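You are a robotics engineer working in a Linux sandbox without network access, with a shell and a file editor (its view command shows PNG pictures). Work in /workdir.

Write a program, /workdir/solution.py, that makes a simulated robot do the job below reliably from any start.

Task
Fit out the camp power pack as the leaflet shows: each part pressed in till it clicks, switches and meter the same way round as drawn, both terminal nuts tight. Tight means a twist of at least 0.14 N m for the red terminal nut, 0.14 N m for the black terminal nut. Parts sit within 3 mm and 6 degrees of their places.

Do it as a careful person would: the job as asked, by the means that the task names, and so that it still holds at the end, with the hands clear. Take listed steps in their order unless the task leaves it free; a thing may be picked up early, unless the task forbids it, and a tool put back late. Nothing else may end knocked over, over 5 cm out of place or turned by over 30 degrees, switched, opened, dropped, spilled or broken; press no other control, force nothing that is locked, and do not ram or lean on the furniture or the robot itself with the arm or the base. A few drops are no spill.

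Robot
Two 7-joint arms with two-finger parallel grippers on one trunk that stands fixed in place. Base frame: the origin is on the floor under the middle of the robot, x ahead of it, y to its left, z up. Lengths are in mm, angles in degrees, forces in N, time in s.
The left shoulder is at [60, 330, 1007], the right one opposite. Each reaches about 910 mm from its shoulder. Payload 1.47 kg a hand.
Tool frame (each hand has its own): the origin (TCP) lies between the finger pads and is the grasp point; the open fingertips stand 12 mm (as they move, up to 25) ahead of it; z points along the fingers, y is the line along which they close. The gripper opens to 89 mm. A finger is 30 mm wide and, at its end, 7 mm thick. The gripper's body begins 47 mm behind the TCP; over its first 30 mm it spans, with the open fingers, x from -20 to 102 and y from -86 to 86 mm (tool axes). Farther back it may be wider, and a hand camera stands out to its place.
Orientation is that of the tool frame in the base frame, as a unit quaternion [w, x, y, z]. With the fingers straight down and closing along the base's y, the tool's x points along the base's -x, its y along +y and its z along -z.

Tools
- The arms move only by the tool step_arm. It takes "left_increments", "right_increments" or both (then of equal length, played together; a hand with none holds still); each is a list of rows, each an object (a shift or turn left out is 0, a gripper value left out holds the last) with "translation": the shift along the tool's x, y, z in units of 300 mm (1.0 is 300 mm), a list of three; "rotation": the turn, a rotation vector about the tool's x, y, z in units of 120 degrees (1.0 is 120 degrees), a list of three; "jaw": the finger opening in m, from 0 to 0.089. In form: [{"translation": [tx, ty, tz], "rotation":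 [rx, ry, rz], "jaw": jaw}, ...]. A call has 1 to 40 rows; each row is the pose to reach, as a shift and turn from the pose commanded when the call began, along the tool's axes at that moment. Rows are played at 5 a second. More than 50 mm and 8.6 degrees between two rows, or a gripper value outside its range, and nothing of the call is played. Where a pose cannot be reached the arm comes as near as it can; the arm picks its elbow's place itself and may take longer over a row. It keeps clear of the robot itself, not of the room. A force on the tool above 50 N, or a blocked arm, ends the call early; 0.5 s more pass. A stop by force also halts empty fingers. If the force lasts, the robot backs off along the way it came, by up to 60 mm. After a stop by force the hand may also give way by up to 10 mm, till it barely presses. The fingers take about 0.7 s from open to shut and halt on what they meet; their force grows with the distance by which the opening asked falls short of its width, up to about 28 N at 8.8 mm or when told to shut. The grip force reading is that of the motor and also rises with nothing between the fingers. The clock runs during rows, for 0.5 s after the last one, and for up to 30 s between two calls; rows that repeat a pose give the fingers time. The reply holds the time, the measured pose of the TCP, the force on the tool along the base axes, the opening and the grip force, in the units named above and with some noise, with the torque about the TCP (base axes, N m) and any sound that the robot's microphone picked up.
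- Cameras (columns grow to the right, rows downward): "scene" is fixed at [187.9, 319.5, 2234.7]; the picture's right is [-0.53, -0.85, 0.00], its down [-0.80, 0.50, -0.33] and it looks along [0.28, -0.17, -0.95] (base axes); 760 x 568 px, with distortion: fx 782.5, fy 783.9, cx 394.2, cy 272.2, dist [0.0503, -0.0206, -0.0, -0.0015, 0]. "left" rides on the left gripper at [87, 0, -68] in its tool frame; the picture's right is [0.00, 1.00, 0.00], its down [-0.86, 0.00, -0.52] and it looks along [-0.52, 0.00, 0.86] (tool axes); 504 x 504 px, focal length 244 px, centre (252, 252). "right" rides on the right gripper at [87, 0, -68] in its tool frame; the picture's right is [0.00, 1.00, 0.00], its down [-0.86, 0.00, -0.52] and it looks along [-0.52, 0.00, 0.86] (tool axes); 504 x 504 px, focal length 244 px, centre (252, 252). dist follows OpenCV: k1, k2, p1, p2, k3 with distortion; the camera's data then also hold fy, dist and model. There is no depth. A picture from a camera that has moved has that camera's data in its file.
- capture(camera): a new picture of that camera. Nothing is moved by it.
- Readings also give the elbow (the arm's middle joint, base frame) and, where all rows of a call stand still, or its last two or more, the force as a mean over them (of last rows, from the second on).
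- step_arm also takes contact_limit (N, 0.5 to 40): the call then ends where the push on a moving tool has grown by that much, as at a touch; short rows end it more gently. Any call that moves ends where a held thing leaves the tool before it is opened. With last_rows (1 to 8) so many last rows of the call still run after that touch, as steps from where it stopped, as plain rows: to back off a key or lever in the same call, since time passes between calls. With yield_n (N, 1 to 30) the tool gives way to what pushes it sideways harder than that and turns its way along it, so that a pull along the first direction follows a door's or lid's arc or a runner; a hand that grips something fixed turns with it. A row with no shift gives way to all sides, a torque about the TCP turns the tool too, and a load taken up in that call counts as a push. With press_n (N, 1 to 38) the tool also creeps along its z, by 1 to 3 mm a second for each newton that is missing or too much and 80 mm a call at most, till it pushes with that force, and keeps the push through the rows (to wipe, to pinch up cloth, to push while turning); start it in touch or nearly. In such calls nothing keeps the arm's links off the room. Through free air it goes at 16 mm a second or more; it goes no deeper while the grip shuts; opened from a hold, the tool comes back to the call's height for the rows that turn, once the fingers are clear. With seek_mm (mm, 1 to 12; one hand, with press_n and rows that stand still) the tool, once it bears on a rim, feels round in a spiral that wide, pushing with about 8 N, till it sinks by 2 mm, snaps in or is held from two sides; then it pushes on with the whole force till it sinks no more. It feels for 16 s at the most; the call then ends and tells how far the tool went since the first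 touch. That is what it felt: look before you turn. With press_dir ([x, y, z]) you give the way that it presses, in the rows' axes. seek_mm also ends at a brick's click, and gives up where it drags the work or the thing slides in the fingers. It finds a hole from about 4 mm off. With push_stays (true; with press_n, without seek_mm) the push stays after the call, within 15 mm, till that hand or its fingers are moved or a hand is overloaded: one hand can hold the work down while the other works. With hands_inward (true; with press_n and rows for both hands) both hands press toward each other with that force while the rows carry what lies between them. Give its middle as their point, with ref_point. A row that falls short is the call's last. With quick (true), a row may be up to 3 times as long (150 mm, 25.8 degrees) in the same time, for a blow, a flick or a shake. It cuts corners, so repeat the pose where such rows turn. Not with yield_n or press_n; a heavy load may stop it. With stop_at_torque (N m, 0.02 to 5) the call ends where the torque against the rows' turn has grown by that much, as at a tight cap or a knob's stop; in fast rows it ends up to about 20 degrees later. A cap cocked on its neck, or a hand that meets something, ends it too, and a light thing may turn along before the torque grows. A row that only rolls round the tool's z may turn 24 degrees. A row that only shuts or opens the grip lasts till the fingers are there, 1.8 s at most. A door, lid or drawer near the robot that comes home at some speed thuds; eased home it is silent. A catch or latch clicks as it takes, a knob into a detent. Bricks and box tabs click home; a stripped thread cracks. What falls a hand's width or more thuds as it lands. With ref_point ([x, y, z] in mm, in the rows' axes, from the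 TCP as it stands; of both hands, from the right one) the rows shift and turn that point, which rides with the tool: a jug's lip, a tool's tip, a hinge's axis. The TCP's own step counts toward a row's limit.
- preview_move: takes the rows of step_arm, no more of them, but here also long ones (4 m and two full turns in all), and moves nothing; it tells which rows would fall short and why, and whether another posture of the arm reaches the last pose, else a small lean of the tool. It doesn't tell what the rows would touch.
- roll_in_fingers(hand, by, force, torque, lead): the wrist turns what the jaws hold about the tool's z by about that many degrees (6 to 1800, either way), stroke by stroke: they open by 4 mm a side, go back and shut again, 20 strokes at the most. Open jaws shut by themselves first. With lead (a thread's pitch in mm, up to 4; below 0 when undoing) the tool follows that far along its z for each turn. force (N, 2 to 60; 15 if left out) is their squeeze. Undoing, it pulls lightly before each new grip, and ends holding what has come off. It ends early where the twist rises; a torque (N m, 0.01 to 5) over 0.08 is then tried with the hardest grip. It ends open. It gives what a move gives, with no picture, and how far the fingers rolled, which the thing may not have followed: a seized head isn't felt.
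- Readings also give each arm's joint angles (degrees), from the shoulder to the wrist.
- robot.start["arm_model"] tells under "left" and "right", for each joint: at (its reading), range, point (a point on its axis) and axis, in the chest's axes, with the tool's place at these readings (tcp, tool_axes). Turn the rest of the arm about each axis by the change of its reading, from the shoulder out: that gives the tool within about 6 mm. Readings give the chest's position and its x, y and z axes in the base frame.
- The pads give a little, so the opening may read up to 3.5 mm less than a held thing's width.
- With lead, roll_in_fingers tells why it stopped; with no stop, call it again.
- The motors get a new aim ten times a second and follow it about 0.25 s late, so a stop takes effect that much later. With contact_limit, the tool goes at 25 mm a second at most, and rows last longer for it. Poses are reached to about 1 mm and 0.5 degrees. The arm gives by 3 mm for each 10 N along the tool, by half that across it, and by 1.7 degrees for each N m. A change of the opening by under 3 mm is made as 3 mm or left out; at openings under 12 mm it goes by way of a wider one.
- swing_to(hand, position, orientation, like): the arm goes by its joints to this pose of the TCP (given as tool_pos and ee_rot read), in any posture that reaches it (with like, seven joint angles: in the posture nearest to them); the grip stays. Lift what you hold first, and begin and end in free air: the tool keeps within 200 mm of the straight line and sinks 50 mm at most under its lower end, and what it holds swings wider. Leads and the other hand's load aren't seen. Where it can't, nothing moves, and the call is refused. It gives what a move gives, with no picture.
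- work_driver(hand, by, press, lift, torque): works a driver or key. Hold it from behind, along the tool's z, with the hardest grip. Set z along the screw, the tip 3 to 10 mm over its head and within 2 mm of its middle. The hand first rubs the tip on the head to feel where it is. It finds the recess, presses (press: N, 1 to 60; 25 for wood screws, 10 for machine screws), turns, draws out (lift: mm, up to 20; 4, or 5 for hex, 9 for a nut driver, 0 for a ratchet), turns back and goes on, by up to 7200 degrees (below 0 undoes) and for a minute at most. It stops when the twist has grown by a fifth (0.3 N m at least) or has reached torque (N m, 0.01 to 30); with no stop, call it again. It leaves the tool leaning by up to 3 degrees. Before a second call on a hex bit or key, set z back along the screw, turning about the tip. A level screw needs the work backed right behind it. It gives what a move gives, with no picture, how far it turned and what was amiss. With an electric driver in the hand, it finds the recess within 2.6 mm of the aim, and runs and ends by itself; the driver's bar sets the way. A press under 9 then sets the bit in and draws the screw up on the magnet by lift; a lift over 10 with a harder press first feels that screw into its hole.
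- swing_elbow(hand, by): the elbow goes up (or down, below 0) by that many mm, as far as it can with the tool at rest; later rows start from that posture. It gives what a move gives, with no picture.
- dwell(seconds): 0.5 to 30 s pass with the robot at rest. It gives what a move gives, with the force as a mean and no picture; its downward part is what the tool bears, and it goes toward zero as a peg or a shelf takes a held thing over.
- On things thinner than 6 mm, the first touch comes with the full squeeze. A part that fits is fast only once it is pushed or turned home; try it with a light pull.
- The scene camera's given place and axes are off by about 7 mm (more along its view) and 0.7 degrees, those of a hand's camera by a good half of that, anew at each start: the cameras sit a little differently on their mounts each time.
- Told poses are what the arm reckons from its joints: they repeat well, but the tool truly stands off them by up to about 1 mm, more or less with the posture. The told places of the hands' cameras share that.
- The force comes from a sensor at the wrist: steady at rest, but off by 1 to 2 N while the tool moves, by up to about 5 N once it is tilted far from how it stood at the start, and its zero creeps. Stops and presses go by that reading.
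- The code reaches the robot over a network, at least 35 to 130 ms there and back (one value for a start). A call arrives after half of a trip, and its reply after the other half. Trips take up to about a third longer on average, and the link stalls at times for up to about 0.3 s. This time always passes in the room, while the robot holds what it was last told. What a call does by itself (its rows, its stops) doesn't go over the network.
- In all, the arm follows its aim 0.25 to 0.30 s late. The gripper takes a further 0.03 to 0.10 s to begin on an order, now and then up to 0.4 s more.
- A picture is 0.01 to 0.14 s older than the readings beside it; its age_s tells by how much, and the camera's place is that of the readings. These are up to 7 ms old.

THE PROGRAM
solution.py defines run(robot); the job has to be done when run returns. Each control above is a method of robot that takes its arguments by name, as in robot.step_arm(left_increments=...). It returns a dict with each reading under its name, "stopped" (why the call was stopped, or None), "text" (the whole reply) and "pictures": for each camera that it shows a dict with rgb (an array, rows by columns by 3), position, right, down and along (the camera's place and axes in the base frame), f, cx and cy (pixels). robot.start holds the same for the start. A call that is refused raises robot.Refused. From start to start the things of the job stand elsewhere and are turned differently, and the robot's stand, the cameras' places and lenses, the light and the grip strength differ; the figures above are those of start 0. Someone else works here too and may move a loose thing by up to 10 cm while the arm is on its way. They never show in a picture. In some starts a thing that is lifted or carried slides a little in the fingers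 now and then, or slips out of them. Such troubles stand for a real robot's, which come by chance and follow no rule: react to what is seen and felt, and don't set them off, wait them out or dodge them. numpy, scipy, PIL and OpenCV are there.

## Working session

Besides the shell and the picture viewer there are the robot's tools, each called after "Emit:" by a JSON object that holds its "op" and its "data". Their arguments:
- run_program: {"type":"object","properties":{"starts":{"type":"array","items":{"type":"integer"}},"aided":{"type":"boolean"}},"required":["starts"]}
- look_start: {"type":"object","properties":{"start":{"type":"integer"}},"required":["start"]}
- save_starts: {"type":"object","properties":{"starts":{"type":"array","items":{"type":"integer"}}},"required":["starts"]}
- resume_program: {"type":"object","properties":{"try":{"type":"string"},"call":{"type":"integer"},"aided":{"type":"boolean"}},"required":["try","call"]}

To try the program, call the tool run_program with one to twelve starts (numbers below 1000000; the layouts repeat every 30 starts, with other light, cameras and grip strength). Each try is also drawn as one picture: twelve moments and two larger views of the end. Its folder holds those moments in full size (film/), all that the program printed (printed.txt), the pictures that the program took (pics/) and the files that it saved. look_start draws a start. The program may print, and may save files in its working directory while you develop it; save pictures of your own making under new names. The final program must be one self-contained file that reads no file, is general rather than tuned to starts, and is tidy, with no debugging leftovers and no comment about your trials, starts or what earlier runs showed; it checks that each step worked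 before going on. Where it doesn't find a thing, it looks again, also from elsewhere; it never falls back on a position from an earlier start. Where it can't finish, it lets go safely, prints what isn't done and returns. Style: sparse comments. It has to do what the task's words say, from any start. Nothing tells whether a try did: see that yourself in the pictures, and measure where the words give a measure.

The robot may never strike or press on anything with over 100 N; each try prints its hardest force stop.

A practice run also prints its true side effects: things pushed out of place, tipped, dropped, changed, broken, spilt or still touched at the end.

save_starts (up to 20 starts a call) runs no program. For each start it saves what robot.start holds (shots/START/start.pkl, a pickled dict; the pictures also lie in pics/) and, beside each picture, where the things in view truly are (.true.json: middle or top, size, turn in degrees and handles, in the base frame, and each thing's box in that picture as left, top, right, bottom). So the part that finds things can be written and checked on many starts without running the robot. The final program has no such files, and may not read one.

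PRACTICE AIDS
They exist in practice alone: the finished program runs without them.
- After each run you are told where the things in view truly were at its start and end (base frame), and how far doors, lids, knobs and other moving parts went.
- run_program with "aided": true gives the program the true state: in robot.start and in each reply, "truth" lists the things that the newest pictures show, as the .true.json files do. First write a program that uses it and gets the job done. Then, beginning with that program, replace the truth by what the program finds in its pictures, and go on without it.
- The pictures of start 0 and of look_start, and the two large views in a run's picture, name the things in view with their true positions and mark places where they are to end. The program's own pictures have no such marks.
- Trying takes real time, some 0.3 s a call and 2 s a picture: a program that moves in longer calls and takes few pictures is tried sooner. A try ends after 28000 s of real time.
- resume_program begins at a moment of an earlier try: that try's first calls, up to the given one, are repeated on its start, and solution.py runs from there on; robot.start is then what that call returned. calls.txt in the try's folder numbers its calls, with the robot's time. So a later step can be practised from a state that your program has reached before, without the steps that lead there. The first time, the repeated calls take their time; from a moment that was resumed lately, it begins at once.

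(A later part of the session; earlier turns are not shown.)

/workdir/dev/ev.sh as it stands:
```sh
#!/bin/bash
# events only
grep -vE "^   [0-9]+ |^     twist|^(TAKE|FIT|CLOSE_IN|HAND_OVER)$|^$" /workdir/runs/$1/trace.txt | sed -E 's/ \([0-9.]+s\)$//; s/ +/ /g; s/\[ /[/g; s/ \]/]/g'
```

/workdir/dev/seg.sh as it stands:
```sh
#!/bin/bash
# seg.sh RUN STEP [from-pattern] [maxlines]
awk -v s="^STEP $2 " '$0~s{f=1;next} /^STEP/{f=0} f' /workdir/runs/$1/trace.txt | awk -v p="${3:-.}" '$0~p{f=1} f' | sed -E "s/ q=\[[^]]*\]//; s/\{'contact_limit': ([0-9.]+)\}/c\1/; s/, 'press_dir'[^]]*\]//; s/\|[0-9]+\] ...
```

Emit:
{"op": "run_program", "data": {"starts": [60,61,62,63,64,65,66,67,68,69]}}

```text
start 60: the program ran to its end; ended at 2012 s after 1236 calls; force stops 1, the hardest at 50 N; side effects: none; picture: runs/032_start60/film.png
truly, at the start (base frame, mm): yellow blade fuse middle [653.0, 446.0, 744.0], turned -6.0 degrees; yellow blade fuse middle [680.0, 362.0, 744.0], turned -27.0 degrees; green blade fuse middle [480.0, 46.0, 744.0], turned -78.0 degrees; orange blade fuse middle [492.0, 236.0, 744.0], turned 95.0 degrees; red blade fuse middle [488.0, 108.0, 744.0], turned -43.0 degrees; blue blade fuse middle [513.0, 514.0, 744.0], turned 107.0 degrees; blue switch module middle [659.0, 294.0, 751.0], turned 173.0 degrees; yellow switch module middle [477.0, 396.0, 751.0], turned -113.0 degrees; green switch module middle [481.0, -80.0, 751.0], turned -16.0 degrees; red switch module middle [475.0, 318.0, 751.0], turned -152.0 degrees; lighter outlet middle [851.0, -476.0, 754.0], turned 3.0 degrees; lighter outlet middle [671.0, -481.0, 754.0], turned -68.0 degrees; usb outlet middle [515.0, -213.0, 754.0], turned -7.0 degrees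; volt meter middle [565.0, -342.0, 754.0], turned 39.0 degrees; grey relay middle [674.0, -242.0, 754.0], turned -45.0 degrees; grey relay middle [754.0, -232.0, 754.0], turned 78.0 degrees
truly, at the end (base frame, mm): yellow blade fuse middle [593.0, 130.0, 824.0], turned 90.0 degrees; yellow blade fuse middle [593.0, 99.0, 824.0], turned 90.0 degrees; green blade fuse middle [593.0, 68.0, 824.0], turned 90.0 degrees; orange blade fuse middle [593.0, 37.0, 824.0], turned -90.0 degrees; red blade fuse middle [593.0, 6.0, 824.0], turned -90.0 degrees; blue blade fuse middle [593.0, -25.0, 824.0], turned 90.0 degrees; blue switch module middle [661.0, 130.0, 823.0], turned -89.0 degrees; yellow switch module middle [661.0, 85.0, 824.0], turned -90.0 degrees; green switch module middle [661.0, 40.0, 823.0], turned -90.0 degrees; red switch module middle [661.0, -5.0, 823.0], turned -90.0 degrees; lighter outlet middle [723.0, 80.0, 823.0], turned 75.0 degrees; lighter outlet middle [723.0, 130.0, 823.0], turned -76.0 degrees; usb outlet middle [723.0, 30.0, 823.0], turned 90.0 degrees; volt meter middle [723.0, -20.0, 823.0], turned -90.0 degrees; grey relay middle [661.0, -60.0, 832.0], turned -90.0 degrees; grey relay middle [661.0, -115.0, 832.0], turned -1.0 degrees
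black lighter outlet: the right arm stopped short
black lighter outlet: the fingers did not close as expected on the black lighter outlet
black lighter outlet: out of reach
orange fuse: the fingers did not close as expected on the orange fuse
All parts are fitted.
real time 3115

start 61: the program ran to its end; ended at 3019 s after 1838 calls; force stops 0; side effects: none; picture: runs/032_start61/film.png
truly, at the start (base frame, mm): yellow blade fuse middle [552.0, 67.0, 744.0], turned 102.0 degrees; yellow blade fuse middle [250.0, 288.0, 744.0], turned 18.0 degrees; green blade fuse middle [212.0, 303.0, 744.0], turned 151.0 degrees; orange blade fuse middle [224.0, 174.0, 744.0], turned 174.0 degrees; red blade fuse middle [391.0, 191.0, 744.0], turned -102.0 degrees; blue blade fuse middle [599.0, 209.0, 744.0], turned 25.0 degrees; blue switch module middle [595.0, 132.0, 751.0], turned 161.0 degrees; yellow switch module middle [278.0, 487.0, 751.0], turned 122.0 degrees; green switch module middle [366.0, 443.0, 751.0], turned -17.0 degrees; red switch module middle [573.0, 352.0, 751.0], turned 146.0 degrees; lighter outlet middle [283.0, -355.0, 754.0], turned 106.0 degrees; lighter outlet middle [243.0, -285.0, 754.0], turned -127.0 degrees; usb outlet middle [582.0, -478.0, 754.0], turned 68.0 degrees; volt meter middle [250.0, -26.0, 754.0], turned -122.0 degrees; grey relay middle [401.0, -317.0, 754.0], turned -4.0 degrees; grey relay middle [299.0, -527.0, 754.0], turned -116.0 degrees
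truly, at the end (base frame, mm): yellow blade fuse middle [343.0, 80.0, 824.0], turned -90.0 degrees; yellow blade fuse middle [343.0, 49.0, 824.0], turned 91.0 degrees; green blade fuse middle [343.0, 18.0, 824.0], turned -90.0 degrees; orange blade fuse middle [343.0, -13.0, 824.0], turned -90.0 degrees; red blade fuse middle [343.0, -44.0, 824.0], turned -90.0 degrees; blue blade fuse middle [343.0, -75.0, 824.0], turned -89.0 degrees; blue switch module middle [411.0, 80.0, 823.0], turned -90.0 degrees; yellow switch module middle [411.0, 35.0, 824.0], turned -90.0 degrees; green switch module middle [411.0, -10.0, 823.0], turned -90.0 degrees; red switch module middle [411.0, -55.0, 823.0], turned -90.0 degrees; lighter outlet middle [473.0, 80.0, 823.0], turned 152.0 degrees; lighter outlet middle [473.0, 30.0, 823.0], turned -81.0 degrees; usb outlet middle [473.0, -20.0, 823.0], turned 90.0 degrees; volt meter middle [473.0, -70.0, 823.0], turned -90.0 degrees; grey relay middle [411.0, -110.0, 832.0], turned -89.0 degrees; grey relay middle [422.0, -172.0, 839.0], turned 180.0 degrees
black nut: the black nut slipped out of the fingers
GAVE UP black nut Lost('the black nut is not to be seen')
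grey relay: the grey relay slid in the fingers
grey relay: list.remove(x): x not in list
grey relay: list.remove(x): x not in list
grey relay: list.remove(x): x not in list
grey relay: the grey relay is not where it seemed to be
grey relay: list.remove(x): x not in list
grey relay: list.remove(x): x not in list
grey relay: list.remove(x): x not in list
grey relay: list.remove(x): x not in list
grey relay: the grey relay is not home
GAVE UP grey relay Trouble('the grey relay could not be fitted')
All parts are fitted.
real time 4172

start 62: the program ran to its end; ended at 2168 s after 1304 calls; force stops 2, the hardest at 50 N; side effects: none; picture: runs/032_start62/film.png
truly, at the start (base frame, mm): yellow blade fuse middle [483.0, 386.0, 744.0], turned 54.0 degrees; yellow blade fuse middle [646.0, 456.0, 744.0], turned 67.0 degrees; green blade fuse middle [592.0, 582.0, 744.0], turned -109.0 degrees; orange blade fuse middle [489.0, 462.0, 744.0], turned 0.0 degrees; red blade fuse middle [842.0, 247.0, 744.0], turned 118.0 degrees; blue blade fuse middle [730.0, 369.0, 744.0], turned 128.0 degrees; blue switch module middle [711.0, 534.0, 751.0], turned -1.0 degrees; yellow switch module middle [731.0, 622.0, 751.0], turned 12.0 degrees; green switch module middle [487.0, 123.0, 751.0], turned -125.0 degrees; red switch module middle [493.0, 237.0, 751.0], turned -75.0 degrees; lighter outlet middle [489.0, 27.0, 754.0], turned -103.0 degrees; lighter outlet middle [837.0, 5.0, 754.0], turned -178.0 degrees; usb outlet middle [603.0, -210.0, 754.0], turned -10.0 degrees; volt meter middle [499.0, -104.0, 754.0], turned 132.0 degrees; grey relay middle [713.0, -375.0, 754.0], turned 76.0 degrees; grey relay middle [638.0, -273.0, 754.0],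 turned -142.0 degrees
truly, at the end (base frame, mm): yellow blade fuse middle [593.0, 199.0, 824.0], turned 90.0 degrees; yellow blade fuse middle [593.0, 230.0, 824.0], turned 90.0 degrees; green blade fuse middle [593.0, 168.0, 824.0], turned 90.0 degrees; orange blade fuse middle [593.0, 137.0, 824.0], turned 89.0 degrees; red blade fuse middle [593.0, 106.0, 824.0], turned 90.0 degrees; blue blade fuse middle [593.0, 75.0, 824.0], turned 90.0 degrees; blue switch module middle [661.0, 230.0, 823.0], turned -91.0 degrees; yellow switch module middle [661.0, 185.0, 824.0], turned -90.0 degrees; green switch module middle [661.0, 140.0, 824.0], turned -90.0 degrees; red switch module middle [661.0, 95.0, 823.0], turned -91.0 degrees; lighter outlet middle [723.0, 230.0, 823.0], turned -104.0 degrees; lighter outlet middle [723.0, 180.0, 823.0], turned -28.0 degrees; usb outlet middle [723.0, 130.0, 823.0], turned 90.0 degrees; volt meter middle [723.0, 80.0, 823.0], turned -91.0 degrees; grey relay middle [661.0, 40.0, 832.0], turned 0.0 degrees; grey relay middle [661.0, -15.0, 832.0], turned 180.0 degrees
yellow switch: out of reach
orange fuse: the orange fuse slid in the fingers
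All parts are fitted.
real time 3368

start 63: the program ran to its end; ended at 1967 s after 1138 calls; force stops 0; side effects: none; picture: runs/032_start63/film.png
truly, at the start (base frame, mm): yellow blade fuse middle [626.0, 475.0, 744.0], turned -69.0 degrees; yellow blade fuse middle [496.0, 547.0, 744.0], turned 70.0 degrees; green blade fuse middle [581.0, 291.0, 744.0], turned 57.0 degrees; orange blade fuse middle [665.0, 354.0, 744.0], turned -177.0 degrees; red blade fuse middle [653.0, 221.0, 744.0], turned -178.0 degrees; blue blade fuse middle [378.0, 330.0, 744.0], turned 180.0 degrees; blue switch module middle [385.0, 105.0, 751.0], turned 62.0 degrees; yellow switch module middle [543.0, 210.0, 751.0], turned 154.0 degrees; green switch module middle [737.0, 376.0, 751.0], turned -180.0 degrees; red switch module middle [730.0, 262.0, 751.0], turned 140.0 degrees; lighter outlet middle [510.0, -276.0, 754.0], turned -19.0 degrees; lighter outlet middle [402.0, -106.0, 754.0], turned 108.0 degrees; usb outlet middle [552.0, -363.0, 754.0], turned 21.0 degrees; volt meter middle [450.0, -410.0, 754.0], turned 97.0 degrees; grey relay middle [637.0, -497.0, 754.0], turned 91.0 degrees; grey relay middle [412.0, -216.0, 754.0], turned -53.0 degrees
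truly, at the end (base frame, mm): yellow blade fuse middle [493.0, 99.0, 824.0], turned 90.0 degrees; yellow blade fuse middle [493.0, 130.0, 824.0], turned 89.0 degrees; green blade fuse middle [493.0, 68.0, 824.0], turned 90.0 degrees; orange blade fuse middle [493.0, 37.0, 824.0], turned 90.0 degrees; red blade fuse middle [493.0, 6.0, 824.0], turned 90.0 degrees; blue blade fuse middle [493.0, -25.0, 824.0], turned 90.0 degrees; blue switch module middle [561.0, 130.0, 824.0], turned -90.0 degrees; yellow switch module middle [561.0, 85.0, 824.0], turned -90.0 degrees; green switch module middle [561.0, 40.0, 823.0], turned -90.0 degrees; red switch module middle [561.0, -5.0, 823.0], turned -89.0 degrees; lighter outlet middle [623.0, 80.0, 823.0], turned 58.0 degrees; lighter outlet middle [623.0, 130.0, 823.0], turned 88.0 degrees; usb outlet middle [623.0, 30.0, 823.0], turned 90.0 degrees; volt meter middle [623.0, -20.0, 823.0], turned -90.0 degrees; grey relay middle [561.0, -115.0, 832.0], turned 89.0 degrees; grey relay middle [561.0, -60.0, 832.0], turned -1.0 degrees
All parts are fitted.
real time 3045

start 64: the program ran to its end; ended at 1862 s after 1121 calls; force stops 0; side effects: none; picture: runs/032_start64/film.png
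truly, at the start (base frame, mm): yellow blade fuse middle [551.0, 335.0, 744.0], turned -144.0 degrees; yellow blade fuse middle [474.0, 245.0, 744.0], turned -146.0 degrees; green blade fuse middle [499.0, 105.0, 744.0], turned 106.0 degrees; orange blade fuse middle [740.0, 234.0, 744.0], turned 157.0 degrees; red blade fuse middle [335.0, 128.0, 744.0], turned 75.0 degrees; blue blade fuse middle [363.0, 18.0, 744.0], turned -87.0 degrees; blue switch module middle [468.0, 411.0, 751.0], turned 17.0 degrees; yellow switch module middle [339.0, 325.0, 751.0], turned -95.0 degrees; green switch module middle [330.0, 225.0, 751.0], turned -115.0 degrees; red switch module middle [684.0, -29.0, 751.0], turned -173.0 degrees; lighter outlet middle [351.0, -279.0, 754.0], turned -133.0 degrees; lighter outlet middle [409.0, -458.0, 754.0], turned -32.0 degrees; usb outlet middle [444.0, -590.0, 754.0], turned -78.0 degrees; volt meter middle [576.0, -626.0, 754.0], turned 172.0 degrees; grey relay middle [661.0, -312.0, 754.0], turned 86.0 degrees; grey relay middle [368.0, -574.0, 754.0], turned 35.0 degrees
truly, at the end (base frame, mm): yellow blade fuse middle [443.0, -20.0, 824.0], turned -90.0 degrees; yellow blade fuse middle [443.0, -51.0, 824.0], turned 90.0 degrees; green blade fuse middle [443.0, -82.0, 824.0], turned -90.0 degrees; orange blade fuse middle [443.0, -113.0, 824.0], turned 90.0 degrees; red blade fuse middle [443.0, -144.0, 824.0], turned -90.0 degrees; blue blade fuse middle [443.0, -175.0, 824.0], turned 90.0 degrees; blue switch module middle [511.0, -20.0, 823.0], turned -90.0 degrees; yellow switch module middle [511.0, -65.0, 823.0], turned -90.0 degrees; green switch module middle [511.0, -110.0, 823.0], turned -90.0 degrees; red switch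 module middle [511.0, -155.0, 823.0], turned -90.0 degrees; lighter outlet middle [573.0, -70.0, 823.0], turned -73.0 degrees; lighter outlet middle [573.0, -20.0, 823.0], turned 1.0 degrees; usb outlet middle [573.0, -120.0, 823.0], turned 89.0 degrees; volt meter middle [573.0, -170.0, 823.0], turned -90.0 degrees; grey relay middle [511.0, -265.0, 832.0], turned 180.0 degrees; grey relay middle [511.0, -210.0, 832.0], turned -180.0 degrees
blue switch: the fingers did not close as expected on the blue switch
green fuse: the green fuse slid in the fingers
All parts are fitted.
real time 3071

start 65: the program ran to its end; ended at 1899 s after 1173 calls; force stops 2, the hardest at 50 N; side effects: none; picture: runs/032_start65/film.png
truly, at the start (base frame, mm): yellow blade fuse middle [559.0, 484.0, 744.0], turned -107.0 degrees; yellow blade fuse middle [463.0, 513.0, 744.0], turned 95.0 degrees; green blade fuse middle [409.0, 489.0, 744.0], turned 111.0 degrees; orange blade fuse middle [504.0, 571.0, 744.0], turned -62.0 degrees; red blade fuse middle [292.0, 158.0, 744.0], turned -147.0 degrees; blue blade fuse middle [432.0, 366.0, 744.0], turned -150.0 degrees; blue switch module middle [286.0, 414.0, 751.0], turned 75.0 degrees; yellow switch module middle [274.0, 273.0, 751.0], turned 91.0 degrees; green switch module middle [641.0, 147.0, 751.0], turned -127.0 degrees; red switch module middle [620.0, 239.0, 751.0], turned 135.0 degrees; lighter outlet middle [296.0, -211.0, 754.0], turned 31.0 degrees; lighter outlet middle [567.0, -226.0, 754.0], turned -18.0 degrees; usb outlet middle [596.0, -81.0, 754.0], turned -5.0 degrees; volt meter middle [371.0, -258.0, 754.0], turned 127.0 degrees; grey relay middle [383.0, -140.0, 754.0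], turned 41.0 degrees; grey relay middle [465.0, -203.0, 754.0], turned 114.0 degrees
truly, at the end (base frame, mm): yellow blade fuse middle [393.0, 230.0, 824.0], turned -90.0 degrees; yellow blade fuse middle [393.0, 199.0, 824.0], turned 90.0 degrees; green blade fuse middle [393.0, 168.0, 824.0], turned 90.0 degrees; orange blade fuse middle [393.0, 137.0, 824.0], turned 90.0 degrees; red blade fuse middle [393.0, 106.0, 824.0], turned 89.0 degrees; blue blade fuse middle [393.0, 75.0, 824.0], turned -89.0 degrees; blue switch module middle [461.0, 230.0, 823.0], turned -90.0 degrees; yellow switch module middle [461.0, 185.0, 823.0], turned -90.0 degrees; green switch module middle [461.0, 140.0, 823.0], turned -90.0 degrees; red switch module middle [461.0, 95.0, 824.0], turned -90.0 degrees; lighter outlet middle [523.0, 180.0, 822.0], turned -86.0 degrees; lighter outlet middle [523.0, 230.0, 823.0], turned -20.0 degrees; usb outlet middle [523.0, 130.0, 823.0], turned 90.0 degrees; volt meter middle [523.0, 80.0, 823.0], turned -89.0 degrees; grey relay middle [461.0, -15.0, 832.0], turned -90.0 degrees; grey relay middle [461.0, 40.0, 832.0], turned -180.0 degrees
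All parts are fitted.
real time 3124

start 66: the program ran to its end; ended at 2358 s after 1467 calls; force stops 1, the hardest at 50 N; side effects: pack relay1 on the floor; picture: runs/032_start66/film.png
truly, at the start (base frame, mm): yellow blade fuse middle [445.0, 149.0, 744.0], turned -165.0 degrees; yellow blade fuse middle [452.0, 503.0, 744.0], turned 165.0 degrees; green blade fuse middle [332.0, 207.0, 744.0], turned -1.0 degrees; orange blade fuse middle [523.0, 409.0, 744.0], turned 15.0 degrees; red blade fuse middle [397.0, 429.0, 744.0], turned -84.0 degrees; blue blade fuse middle [333.0, -37.0, 744.0], turned 135.0 degrees; blue switch module middle [659.0, 227.0, 751.0], turned -48.0 degrees; yellow switch module middle [341.0, 317.0, 751.0], turned 51.0 degrees; green switch module middle [666.0, 370.0, 751.0], turned -180.0 degrees; red switch module middle [651.0, 125.0, 751.0], turned -93.0 degrees; lighter outlet middle [380.0, -477.0, 754.0], turned -149.0 degrees; lighter outlet middle [353.0, -377.0, 754.0], turned -155.0 degrees; usb outlet middle [542.0, -253.0, 754.0], turned -92.0 degrees; volt meter middle [617.0, -327.0, 754.0], turned 101.0 degrees; grey relay middle [321.0, -161.0, 754.0], turned -118.0 degrees; grey relay middle [638.0, -267.0, 754.0], turned -56.0 degrees
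truly, at the end (base frame, mm): yellow blade fuse middle [443.0, 49.0, 824.0], turned -90.0 degrees; yellow blade fuse middle [443.0, 80.0, 824.0], turned 90.0 degrees; green blade fuse middle [443.0, 18.0, 824.0], turned 90.0 degrees; orange blade fuse middle [443.0, -13.0, 824.0], turned 90.0 degrees; red blade fuse middle [443.0, -44.0, 824.0], turned 90.0 degrees; blue blade fuse middle [443.0, -75.0, 824.0], turned -89.0 degrees; blue switch module middle [511.0, 80.0, 823.0], turned -90.0 degrees; yellow switch module middle [511.0, 35.0, 823.0], turned -90.0 degrees; green switch module middle [511.0, -10.0, 823.0], turned -89.0 degrees; red switch module middle [511.0, -55.0, 824.0], turned -90.0 degrees; lighter outlet middle [573.0, 80.0, 823.0], turned -60.0 degrees; lighter outlet middle [573.0, 30.0, 824.0], turned -123.0 degrees; usb outlet middle [573.0, -20.0, 823.0], turned 90.0 degrees; volt meter middle [573.0, -70.0, 823.0], turned -90.0 degrees; grey relay middle [-661.0, -468.0, 14.0], turned -156.0 degrees; grey relay middle [511.0, -110.0, 832.0], turned -89.0 degrees
black nut: the fingers did not close as expected on the black nut
green switch: the switch's mark is not to be seen
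green switch: the green switch slid in the fingers
grey relay: the grey relay slipped out of the fingers
grey relay: the fingers met something on their way to the grey relay
GAVE UP grey relay Lost('the grey relay is not to be seen')
All parts are fitted.
real time 3475

start 67: the program ran to its end; ended at 1836 s after 1091 calls; force stops 0; side effects: none; picture: runs/032_start67/film.png
truly, at the start (base frame, mm): yellow blade fuse middle [647.0, 355.0, 744.0], turned -11.0 degrees; yellow blade fuse middle [384.0, 502.0, 744.0], turned 180.0 degrees; green blade fuse middle [522.0, 495.0, 744.0], turned -76.0 degrees; orange blade fuse middle [408.0, 192.0, 744.0], turned 67.0 degrees; red blade fuse middle [704.0, 259.0, 744.0], turned -96.0 degrees; blue blade fuse middle [365.0, 277.0, 744.0], turned -138.0 degrees; blue switch module middle [601.0, 263.0, 751.0], turned 72.0 degrees; yellow switch module middle [515.0, 432.0, 751.0], turned 17.0 degrees; green switch module middle [682.0, 519.0, 751.0], turned 146.0 degrees; red switch module middle [535.0, 585.0, 751.0], turned 150.0 degrees; lighter outlet middle [524.0, -477.0, 754.0], turned -8.0 degrees; lighter outlet middle [484.0, -163.0, 754.0], turned 24.0 degrees; usb outlet middle [703.0, -176.0, 754.0], turned -43.0 degrees; volt meter middle [494.0, -355.0, 754.0], turned 118.0 degrees; grey relay middle [609.0, -231.0, 754.0], turned 175.0 degrees; grey relay middle [404.0, -199.0, 754.0], turned 32.0 degrees
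truly, at the end (base frame, mm): yellow blade fuse middle [493.0, 149.0, 824.0], turned 90.0 degrees; yellow blade fuse middle [493.0, 180.0, 824.0], turned -90.0 degrees; green blade fuse middle [493.0, 118.0, 824.0], turned 89.0 degrees; orange blade fuse middle [493.0, 87.0, 824.0], turned -90.0 degrees; red blade fuse middle [493.0, 56.0, 824.0], turned 90.0 degrees; blue blade fuse middle [493.0, 25.0, 824.0], turned 90.0 degrees; blue switch module middle [561.0, 180.0, 823.0], turned -91.0 degrees; yellow switch module middle [561.0, 135.0, 823.0], turned -91.0 degrees; green switch module middle [561.0, 90.0, 824.0], turned -90.0 degrees; red switch module middle [561.0, 45.0, 823.0], turned -90.0 degrees; lighter outlet middle [623.0, 130.0, 823.0], turned -120.0 degrees; lighter outlet middle [623.0, 180.0, 823.0], turned 97.0 degrees; usb outlet middle [623.0, 80.0, 823.0], turned 90.0 degrees; volt meter middle [623.0, 30.0, 823.0], turned -90.0 degrees; grey relay middle [561.0, -10.0, 832.0], turned -90.0 degrees; grey relay middle [561.0, -65.0, 832.0], turned -90.0 degrees
blue switch: the fingers did not close as expected on the blue switch
All parts are fitted.
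real time 3013

start 68: the program ran to its end; ended at 1893 s after 1206 calls; force stops 0; side effects: none; picture: runs/032_start68/film.png
truly, at the start (base frame, mm): yellow blade fuse middle [425.0, 282.0, 744.0], turned -153.0 degrees; yellow blade fuse middle [279.0, 339.0, 744.0], turned -166.0 degrees; green blade fuse middle [337.0, 420.0, 744.0], turned -27.0 degrees; orange blade fuse middle [287.0, 238.0, 744.0], turned -84.0 degrees; red blade fuse middle [623.0, -11.0, 744.0], turned 172.0 degrees; blue blade fuse middle [284.0, 190.0, 744.0], turned -119.0 degrees; blue switch module middle [301.0, -37.0, 751.0], turned 130.0 degrees; yellow switch module middle [288.0, 276.0, 751.0], turned -163.0 degrees; green switch module middle [434.0, 191.0, 751.0], turned 163.0 degrees; red switch module middle [411.0, 407.0, 751.0], turned 69.0 degrees; lighter outlet middle [574.0, -384.0, 754.0], turned -70.0 degrees; lighter outlet middle [480.0, -339.0, 754.0], turned -175.0 degrees; usb outlet middle [358.0, -478.0, 754.0], turned 32.0 degrees; volt meter middle [642.0, -313.0, 754.0], turned 145.0 degrees; grey relay middle [374.0, -317.0, 754.0], turned -18.0 degrees; grey relay middle [588.0, -523.0, 754.0], turned -63.0 degrees
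truly, at the end (base frame, mm): yellow blade fuse middle [393.0, 30.0, 824.0], turned -91.0 degrees; yellow blade fuse middle [393.0, -1.0, 824.0], turned 89.0 degrees; green blade fuse middle [393.0, -32.0, 824.0], turned 89.0 degrees; orange blade fuse middle [393.0, -63.0, 824.0], turned 90.0 degrees; red blade fuse middle [393.0, -94.0, 824.0], turned 90.0 degrees; blue blade fuse middle [393.0, -125.0, 824.0], turned 89.0 degrees; blue switch module middle [461.0, 30.0, 823.0], turned -90.0 degrees; yellow switch module middle [461.0, -15.0, 823.0], turned -90.0 degrees; green switch module middle [461.0, -60.0, 824.0], turned -90.0 degrees; red switch module middle [461.0, -105.0, 823.0], turned -91.0 degrees; lighter outlet middle [523.0, 30.0, 823.0], turned -26.0 degrees; lighter outlet middle [523.0, -20.0, 823.0], turned -36.0 degrees; usb outlet middle [523.0, -70.0, 823.0], turned 90.0 degrees; volt meter middle [523.0, -120.0, 823.0], turned -90.0 degrees; grey relay middle [461.0, -215.0, 832.0], turned 89.0 degrees; grey relay middle [461.0, -160.0, 832.0], turned -180.0 degrees
grey relay: the grey relay slid in the fingers
blue fuse: the blue fuse slid in the fingers
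blue fuse: the blue fuse slid in the fingers
All parts are fitted.
real time 2934

start 69: the program ran to its end; ended at 1927 s after 1185 calls; force stops 0; side effects: none; picture: runs/032_start69/film.png
truly, at the start (base frame, mm): yellow blade fuse middle [609.0, 175.0, 744.0], turned -6.0 degrees; yellow blade fuse middle [695.0, 405.0, 744.0], turned 157.0 degrees; green blade fuse middle [455.0, -45.0, 744.0], turned -106.0 degrees; orange blade fuse middle [633.0, 249.0, 744.0], turned -68.0 degrees; red blade fuse middle [698.0, 474.0, 744.0], turned -27.0 degrees; blue blade fuse middle [453.0, 77.0, 744.0], turned -26.0 degrees; blue switch module middle [472.0, 453.0, 751.0], turned 157.0 degrees; yellow switch module middle [434.0, 296.0, 751.0], turned -20.0 degrees; green switch module middle [625.0, 309.0, 751.0], turned -141.0 degrees; red switch module middle [578.0, 251.0, 751.0], turned -97.0 degrees; lighter outlet middle [753.0, -103.0, 754.0], turned -64.0 degrees; lighter outlet middle [438.0, -131.0, 754.0], turned -68.0 degrees; usb outlet middle [579.0, -558.0, 754.0], turned -103.0 degrees; volt meter middle [740.0, -436.0, 754.0], turned 27.0 degrees; grey relay middle [657.0, -301.0, 754.0], turned 82.0 degrees; grey relay middle [452.0, -196.0, 754.0], turned 145.0 degrees
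truly, at the end (base frame, mm): yellow blade fuse middle [543.0, 49.0, 824.0], turned 89.0 degrees; yellow blade fuse middle [543.0, 80.0, 824.0], turned -90.0 degrees; green blade fuse middle [543.0, 18.0, 824.0], turned -90.0 degrees; orange blade fuse middle [543.0, -13.0, 824.0], turned 90.0 degrees; red blade fuse middle [543.0, -44.0, 824.0], turned 90.0 degrees; blue blade fuse middle [543.0, -75.0, 824.0], turned -90.0 degrees; blue switch module middle [611.0, 80.0, 824.0], turned -90.0 degrees; yellow switch module middle [611.0, 35.0, 823.0], turned -90.0 degrees; green switch module middle [611.0, -10.0, 824.0], turned -90.0 degrees; red switch module middle [611.0, -55.0, 823.0], turned -90.0 degrees; lighter outlet middle [673.0, 30.0, 823.0], turned 26.0 degrees; lighter outlet middle [673.0, 80.0, 823.0], turned -69.0 degrees; usb outlet middle [673.0, -20.0, 823.0], turned -90.0 degrees; volt meter middle [673.0, -70.0, 823.0], turned -90.0 degrees; grey relay middle [611.0, -165.0, 832.0], turned 0.0 degrees; grey relay middle [611.0, -110.0, 832.0], turned 91.0 degrees
grey relay: the grey relay does not go into its place
red fuse: the fingers did not close as expected on the red fuse
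All parts are fitted.
real time 2970
```

```bash
cd /workdir && bash dev/ev.sh 032_start61 | awk '/^STEP 1 /{f=1} /^STEP 2 /{f=0} f' | cut -c1-170 | head -50; echo ......; bash dev/ev.sh 032_start61 | awk '/^STEP 11 /{f=1} /^STEP 12 /{f=0} f' | cut -c1-170 | head -70
```

```text
STEP 1 black nut call 137 t=301
PLAN 3.6 black nut right at [249. -444. 749.] lean 18 w28 o42 snug=True to None
CONFIRM* black nut True fit 0.77 moved [0.2 -0.1] 3.1
TROUBLE in fit: the black nut slipped out of the fingers
RECOVER
GATHER [('black nut', array([409., -340., 935.]))]
LOOK_AT
DISCOVER 1 ['yellow switch [340. -515. 755.] r5 0.38']
SEARCH black nut
DISCOVER 21 
STOCK missing [('nut', 'black')]
LOOK_AT
LOOK_AT
DISCOVER 21 
STOCK missing [('nut', 'black')]
LOOK_AT
LOOK_AT
SEARCH black nut
DISCOVER 21 
STOCK missing [('nut', 'black')]
LOOK_AT
LOOK_AT
DISCOVER 21 
STOCK missing [('nut', 'black')]
LOOK_AT
LOOK_AT
TROUBLE in close_in: the black nut is not to be seen
TROUBLE in step: the black nut is not to be seen
GAVE UP Traceback (most recent call last):
 File "solution.py", line 2904, in _go_on
 _job_step(self, *a)
 ~~~~~~~~~^^^^^^^^^^
 File "solution.py", line 2765, in outer
 out = inner(self, *a, **k)
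 File "solution.py", line 2610, in step
 self.bring(kind, colour)
 ~~~~~~~~~~^^^^^^^^^^^^^^
 File "solution.py", line 2648, in bring
 hand = self.fetch(kind, colour)
 File "solution.py", line 2215, in fetch
 plan = self.close_in(kind, colour)
 File "solution.py", line 2765, in outer
 out = inner(self, *a, **k)
 File "solution.py", line 2176, in close_in
 things = self.candidates(kind, colour)
 File "solution.py", line 2033, in candidates
 raise Lost(f"the {colour} {kind.name} is not to be seen")
<run_path>.Lost: the black nut is not to be seen
RECOVER
......
STEP 11 grey relay call 754 t=1283
PLAN 3.4 grey relay right at [299. -528. 754.] lean 10 w28 o35 snug=True to None
CONFIRM* grey relay True fit 0.83 moved [0.1 0.5] 0.5
REFUSED swing_to it found no way there; nothing moved
LOCATE 0 [0.2 0. 0.1] [0. 0. -0.]
LOCATE 0 [-0.6 -0.4 2.2] [-0. -0.1 -0.]
PACK 0.65 [-1.9 -1. 0.] [-0. -0. -0.]
SLID [5.2 0. -1.3] 15
TROUBLE in fit: the grey relay slid in the fingers
RECOVER
PULL_OUT True
SET_ASIDE
LAY_DOWN
LOCATE 0 [0.3 0. 0.] [0. 0. -0.]
CONFIRM* grey relay True fit 0.68 moved [-11.1 -5.5] 89.5
PLAN 1.1 grey relay right at [555. -24. 758.] lean 6 w28 o42 snug=True to None
CONFIRM* grey relay False fit 0.68 moved [0. 0.] 0.0
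LOOK_AT
CONFIRM* grey relay False fit 0.68 moved [0. 0.] 0.0
SEARCH grey relay
LOOK_AT
DISCOVER 1 ['grey relay [558. -24. 758.] r1 0.79']
PLAN 0.9 grey relay right at [558. -24. 758.] lean 6 w28 o42 snug=True to None
CONFIRM* grey relay False fit 0.79 moved [0. 0.] 0.0
LOOK_AT
CONFIRM* grey relay False fit 0.79 moved [0. 0.] 0.0
SEARCH grey relay
LOOK_AT
DISCOVER 1 ['grey relay [558. -24. 758.] r1 0.73']
PLAN 0.9 grey relay right at [558. -24. 758.] lean 6 w28 o42 snug=True to None
CONFIRM* grey relay False fit 0.73 moved [0. 0.] 0.0
LOOK_AT
CONFIRM* grey relay False fit 0.73 moved [0. 0.] 0.0
SEARCH grey relay
LOOK_AT
DISCOVER 1 ['grey relay [558. -25. 758.] r1 0.71']
PLAN 0.9 grey relay right at [558. -25. 758.] lean 6 w28 o42 snug=True to None
CONFIRM* grey relay False fit 0.71 moved [0. 0.] 0.0
LOOK_AT
CONFIRM* grey relay False fit 0.71 moved [0. 0.] 0.0
SEARCH grey relay
LOOK_AT
DISCOVER 1 ['grey relay [557. -24. 758.] r1 0.68']
PLAN 0.9 grey relay right at [557. -24. 758.] lean 6 w28 o42 snug=True to None
CONFIRM* grey relay True fit 0.35 moved [20.2 5.5] 158.1
PLAN 5.2 grey relay left at [559. -18. 754.] lean 0 w28 o42 snug=True to None
CONFIRM* grey relay False fit 0.35 moved [0. 0.] 0.0
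LOOK_AT
CONFIRM* grey relay False fit 0.35 moved [0. 0.] 0.0
SEARCH grey relay
LOOK_AT
DISCOVER 1 ['grey relay [557. -25. 758.] r1 0.65']
PLAN 0.9 grey relay right at [557. -25. 758.] lean 6 w28 o42 snug=True to None
CONFIRM* grey relay True fit 0.34 moved [18. 10.4] 179.1
PLAN 3.5 grey relay right at [559. -24. 754.] lean 0 w28 o42 snug=True to None
CONFIRM* grey relay False fit 0.34 moved [0. 0.] 0.0
LOOK_AT
CONFIRM* grey relay False GONE fit 0.34 moved [0. 0.] 0.0
CRASH Traceback (most recent call last):
 File "solution.py", line 2765, in outer
 out = inner(self, *a, **k)
 File "solution.py", line 2198, in close_in
 self.forget(thing)
 ~~~~~~~~~~~^^^^^^^
 File "solution.py", line 1988, in forget
 self.world.things.remove(thing)
 ~~~~~~~~~~~~~~~~~~~~~~~~^^^^^^^
ValueError: list.remove(x): x not in list
RECOVER
PULL_OUT True
```

```bash
cd /workdir && bash dev/ev.sh 032_start66 | awk '/^STEP 1[01] /{f=1} /^STEP 12 /{f=0} f' | cut -c1-170 | head -70
```

```text
STEP 10 grey relay call 646 t=1111
PLAN 2.4 grey relay right at [638. -266. 754.] lean 0 w28 o42 snug=True to None
CONFIRM* grey relay True fit 0.53 moved [0. -0.1] 0.2
LOCATE 0 [0.4 -0.2 -0.] [0. 0. -0.1]
LOCATE 0 [0.3 0.8 -1.5] [0.1 0. -0.1]
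PACK 0.73 [0.6 -0.6 1.3] [-0. 0. 0.]
LOCATE 0 [-0.3 -0.1 0.] [0. -0. -0.]
PRESSED False 6N h=12.4
SEEK True
PRESSED False 8N h=8.3
PRESSED False 27N h=7.3
SEEK False
SEATED True False err [-1.2 -0.8 6.5] [0.5 -0.4 0.3] F=-1
PUSH_HOME
PRESSED True -0N 
STEP 11 grey relay call 708 t=1225
PLAN 2.6 grey relay right at [321. -161. 754.] lean 10 w28 o42 snug=True to None
CONFIRM* grey relay True fit 0.76 moved [0.6 0.7] 0.0
LOCATE 0 [-0.7 0.1 -0.3] [0. -0.1 -0.]
LOCATE 0 [-0.9 -1.5 1.3] [0. 0. 0.]
TROUBLE in fit: the grey relay slipped out of the fingers
RECOVER
GATHER [('grey relay', array([512., -164., 893.]))]
FIND_PACK_AGAIN
PACK 0.83 [-0.8 -0.2 -0.3] [-0. -0. -0.]
PACK 0.24 [7.4 -18.6 -0.6] [0. 0. -8.7]
LOOK_AT
LOOK_AT
RETAKE
TROUBLE in retake: the fingers met something on their way to the grey relay
TROUBLE in gather: the fingers met something on their way to the grey relay
RECOVER
UNTANGLE
SEARCH grey relay
LOOK_AT
DISCOVER 10 
STOCK missing [('relay', 'grey')]
LOOK_AT
LOOK_AT
DISCOVER 10 
STOCK missing [('relay', 'grey')]
LOOK_AT
LOOK_AT
SEARCH grey relay
DISCOVER 10 
STOCK missing [('relay', 'grey')]
LOOK_AT
LOOK_AT
DISCOVER 10 
STOCK missing [('relay', 'grey')]
LOOK_AT
LOOK_AT
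TROUBLE in close_in: the grey relay is not to be seen
TROUBLE in step: the grey relay is not to be seen
GAVE UP Traceback (most recent call last):
 File "solution.py", line 2904, in _go_on
 _job_step(self, *a)
 ~~~~~~~~~^^^^^^^^^^
 File "solution.py", line 2765, in outer
 out = inner(self, *a, **k)
 File "solution.py", line 2610, in step
 self.bring(kind, colour)
 ~~~~~~~~~~^^^^^^^^^^^^^^
 File "solution.py", line 2648, in bring
 hand = self.fetch(kind, colour)
 File "solution.py", line 2215, in fetch
 plan = self.close_in(kind, colour)
 File "solution.py", line 2765, in outer
 out = inner(self, *a, **k)
 File "solution.py", line 2176, in close_in
```

```bash
cd /workdir && bash dev/seg.sh 032_start61 1 . 26 170; echo; bash dev/seg.sh 032_start66 11 "LOCATE" 60 170
```

```text
CLOSE_IN
PLAN 3.6 black nut right at [ 249. -444. 749.] lean 18 w28 o42 snug=True to None 
138 [302] r p=[472.4 -125.0 908.1] f=[0.5 -0.5 0.2] o=41.5/0.1 
139 [304] swing r p=[267.1 -453.2 844.4] f=[0.8 -0.2 0.3] o=41.5/0.0 
141 picture #23 right
CONFIRM* black nut True fit 0.77 moved [ 0.2 -0.1] 3.1
TAKE
142 [307] r p=[258.6 -449.5 815.9] f=[0.6 -0.2 0.3] o=41.5/0.0 
143 [309] r c5.0 p=[246.5 -443.5 772.9] f=[0.7 -0.3 0.3] o=41.5/0.0 
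144 [311] r p=[247.4 -443.5 772.8] f=[0.7 -0.2 0.3] o=27.5/28.2 
145 [312] r p=[247.3 -443.0 818.0] f=[0.6 -0.2 -0.2] o=27.5/27.9 
FIT
146 [313] r p=[246.4 -443.1 918.1] f=[0.4 -0.2 -0.3] o=27.5/27.9 
147 [315] swing r p=[411.6 -328.7 933.8] f=[0.3 4.8 -0.4] o=15.5/0.0 stopped (right hand): the held thing left the tool; the commanded pose is now the measured one heard:
148 [316] r p=[409.3 -340.1 935.2] f=[0.4 0.0 0.0] o=0.0/22.7 
149 [317] r p=[409.3 -340.1 935.2] f=[0.6 -0.1 0.0] o=8.0/0.0 
TROUBLE in fit: the black nut slipped out of the fingers
RECOVER
150 [319] swing r p=[249.9 -610.2 1060.5] f=[0.6 -0.2 0.1] o=8.0/0.0 
GATHER [('black nut' array([ 409. -340. 935.]))]
LOOK_AT
151 [322] swing r p=[383.6 -369.6 936.5] f=[0.2 -0.5 0.5] o=8.0/0.0 
152 [324] r p=[383.5 -369.6 936.5] f=[0.3 -0.5 0.5] o=88.0/0.1 
154 picture #24 right
155 [326] swing r p=[419.4 -307.9 938.6] f=[0.5 -0.1 0.1] o=88.0/0.1 
157 picture #25 right

LOCATE 0 [-0.7 0.1 -0.3] [ 0. -0.1 -0. ]
LOCATE 0 [-0.9 -1.5 1.3] [0. 0. 0.]
729 [1254] l p=[524.7 340.3 907.0] f=[-0.3 0.7 0.8] o=39.9/0.1 
730 [1256] l c5.0 p=[525.0 311.7 872.7] f=[-0.1 0.6 0.7] o=39.9/0.1 
731 [1258] l p=[525.1 311.7 872.6] f=[0.1 0.0 1.0] o=28.1/27.7 
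732 [1260] r p=[526.2 269.8 848.4] f=[-0.1 -0.1 -0.8] o=36.0/0.1 
733 [1261] r p=[525.3 221.7 905.6] f=[-0.3 -0.1 -0.5] o=36.0/0.0 
FIT
734 [1264] r p=[358.2 23.5 1341.0] f=[-0.5 0.0 -0.7] o=36.0/0.0 
735 [1267] swing r p=[209.9 -552.6 1340.1] f=[-0.4 -0.4 -1.2] o=36.0/0.0 
736 [1269] r p=[249.4 -608.3 1059.4] f=[-0.3 0.1 -0.5] o=36.0/0.0 
737 [1270] l p=[524.6 312.3 951.0] f=[0.1 0.1 0.1] o=28.1/28.0 
738 [1273] swing l p=[501.3 -154.1 951.3] f=[0.3 0.3 0.2] o=28.1/27.8 
739 [1274] l p=[512.0 -164.2 891.8] f=[0.0 0.3 0.3] o=27.1/0.0 
741 picture #76 left
742 [1276] l p=[512.0 -164.5 892.7] f=[1.2 0.3 3.3] o=0.0/22.6 
743 [1278] l p=[511.4 -164.7 891.1] f=[0.1 0.1 0.5] o=7.9/0.0 
TROUBLE in fit: the grey relay slipped out of the fingers
RECOVER
744 [1280] l p=[419.0 -62.1 1118.9] f=[0.2 0.2 -0.2] o=7.9/0.0 
745 [1282] swing l p=[249.3 610.5 1120.7] f=[-0.2 -0.1 1.1] o=7.9/0.1 
746 [1283] l p=[250.6 609.9 1059.9] f=[-0.1 0.1 1.0] o=7.9/0.0 
GATHER [('grey relay' array([ 512. -164. 893.]))]
FIND_PACK_AGAIN
747 [1286] swing r p=[471.9 -70.2 1122.7] f=[-0.2 -0.1 -0.8] o=36.0/0.0 
748 [1287] r p=[471.7 -70.8 1122.8] f=[-0.2 -0.1 -0.7] o=88.4/0.1 
750 picture #77 right
751 [1291] swing r p=[249.6 -609.7 1060.3] f=[-0.1 0.2 -0.7] o=88.4/0.1 
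PACK 0.83 [-0.8 -0.2 -0.3] [-0. -0. -0.] 
PACK 0.24 [ 7.4 -18.6 -0.6] [ 0. 0. -8.7] 
LOOK_AT
752 [1295] swing r p=[474.5 -173.2 961.9] f=[0.1 -0.1 -0.7] o=88.4/0.1 
754 picture #78 right
755 [1298] swing r p=[510.7 -148.1 966.9] f=[-0.4 0.0 -0.6] o=88.4/0.1 
757 picture #79 right
758 [1303] swing r p=[519.2 -169.3 967.0] f=[-0.3 0.0 -0.6] o=88.4/0.1 
760 picture #80 right
LOOK_AT
761 [1307] swing r p=[474.7 -178.2 936.4] f=[-0.2 -0.2 -0.9] o=88.4/0.0 
763 picture #81 right
764 [1310] swing r p=[508.8 -130.6 937.8] f=[-0.1 0.2 -0.5] o=88.4/0.1 
766 picture #82 right
RETAKE
767 [1315] swing r p=[250.3 -609.9 1060.6] f=[-0.1 0.1 -0.4] o=88.4/0.0 
768 [1316] l p=[250.7 609.6 1059.4] f=[0.3 0.5 0.6] o=38.0/0.0 
769 [1318] l p=[251.1 609.3 1159.7] f=[0.4 0.5 0.3] o=38.0/0.0 
770 [1320] swing l p=[422.2 -66.9 1159.8] f=[-0.1 0.2 0.6] o=38.0/0.0 
771 [1323] l p=[512.2 -163.2 939.4] f=[0.5 0.5 0.3] o=38.0/0.1 
772 [1324] l p=[511.9 -164.5 909.8] f=[0.4 0.2 0.5] o=38.0/0.1 
773 [1326] l c5.0 p=[509.7 -165.0 866.9] f=[-2.3 -0.3 1.5] o=39.3/26.5 TOUCH 
774 [1328] l p=[512.2 -162.9 939.2] f=[0.1 0.1 -0.4] o=38.9/26.8 
TROUBLE in retake: the fingers met something on their way to the grey relay
TROUBLE in gather: the fingers met something on their way to the grey relay
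RECOVER
775 [1330] l p=[420.4 -65.3 1160.8] f=[-0.2 -0.1 0.6] o=38.0/0.0 stopped in row 7 (left hand): the held thing left the tool; the commanded pose is now the measured one he
UNTANGLE
776 [1331] l p=[420.5 -65.4 1160.8] f=[0.3 0.2 0.5] o=38.0/0.1 heard: thud thud
777 [1332] swing l p=[420.5 -65.4 1160.7] f=[0.1 0.2 0.6] o=38.0/0.1 
778 [1334] swing l p=[249.6 610.2 1130.1] f=[0.3 0.4 0.7] o=38.0/0.0 
779 [1336] swing l p=[249.9 610.0 1059.9] f=[0.5 0.2 0.8] o=38.0/0.1 
```

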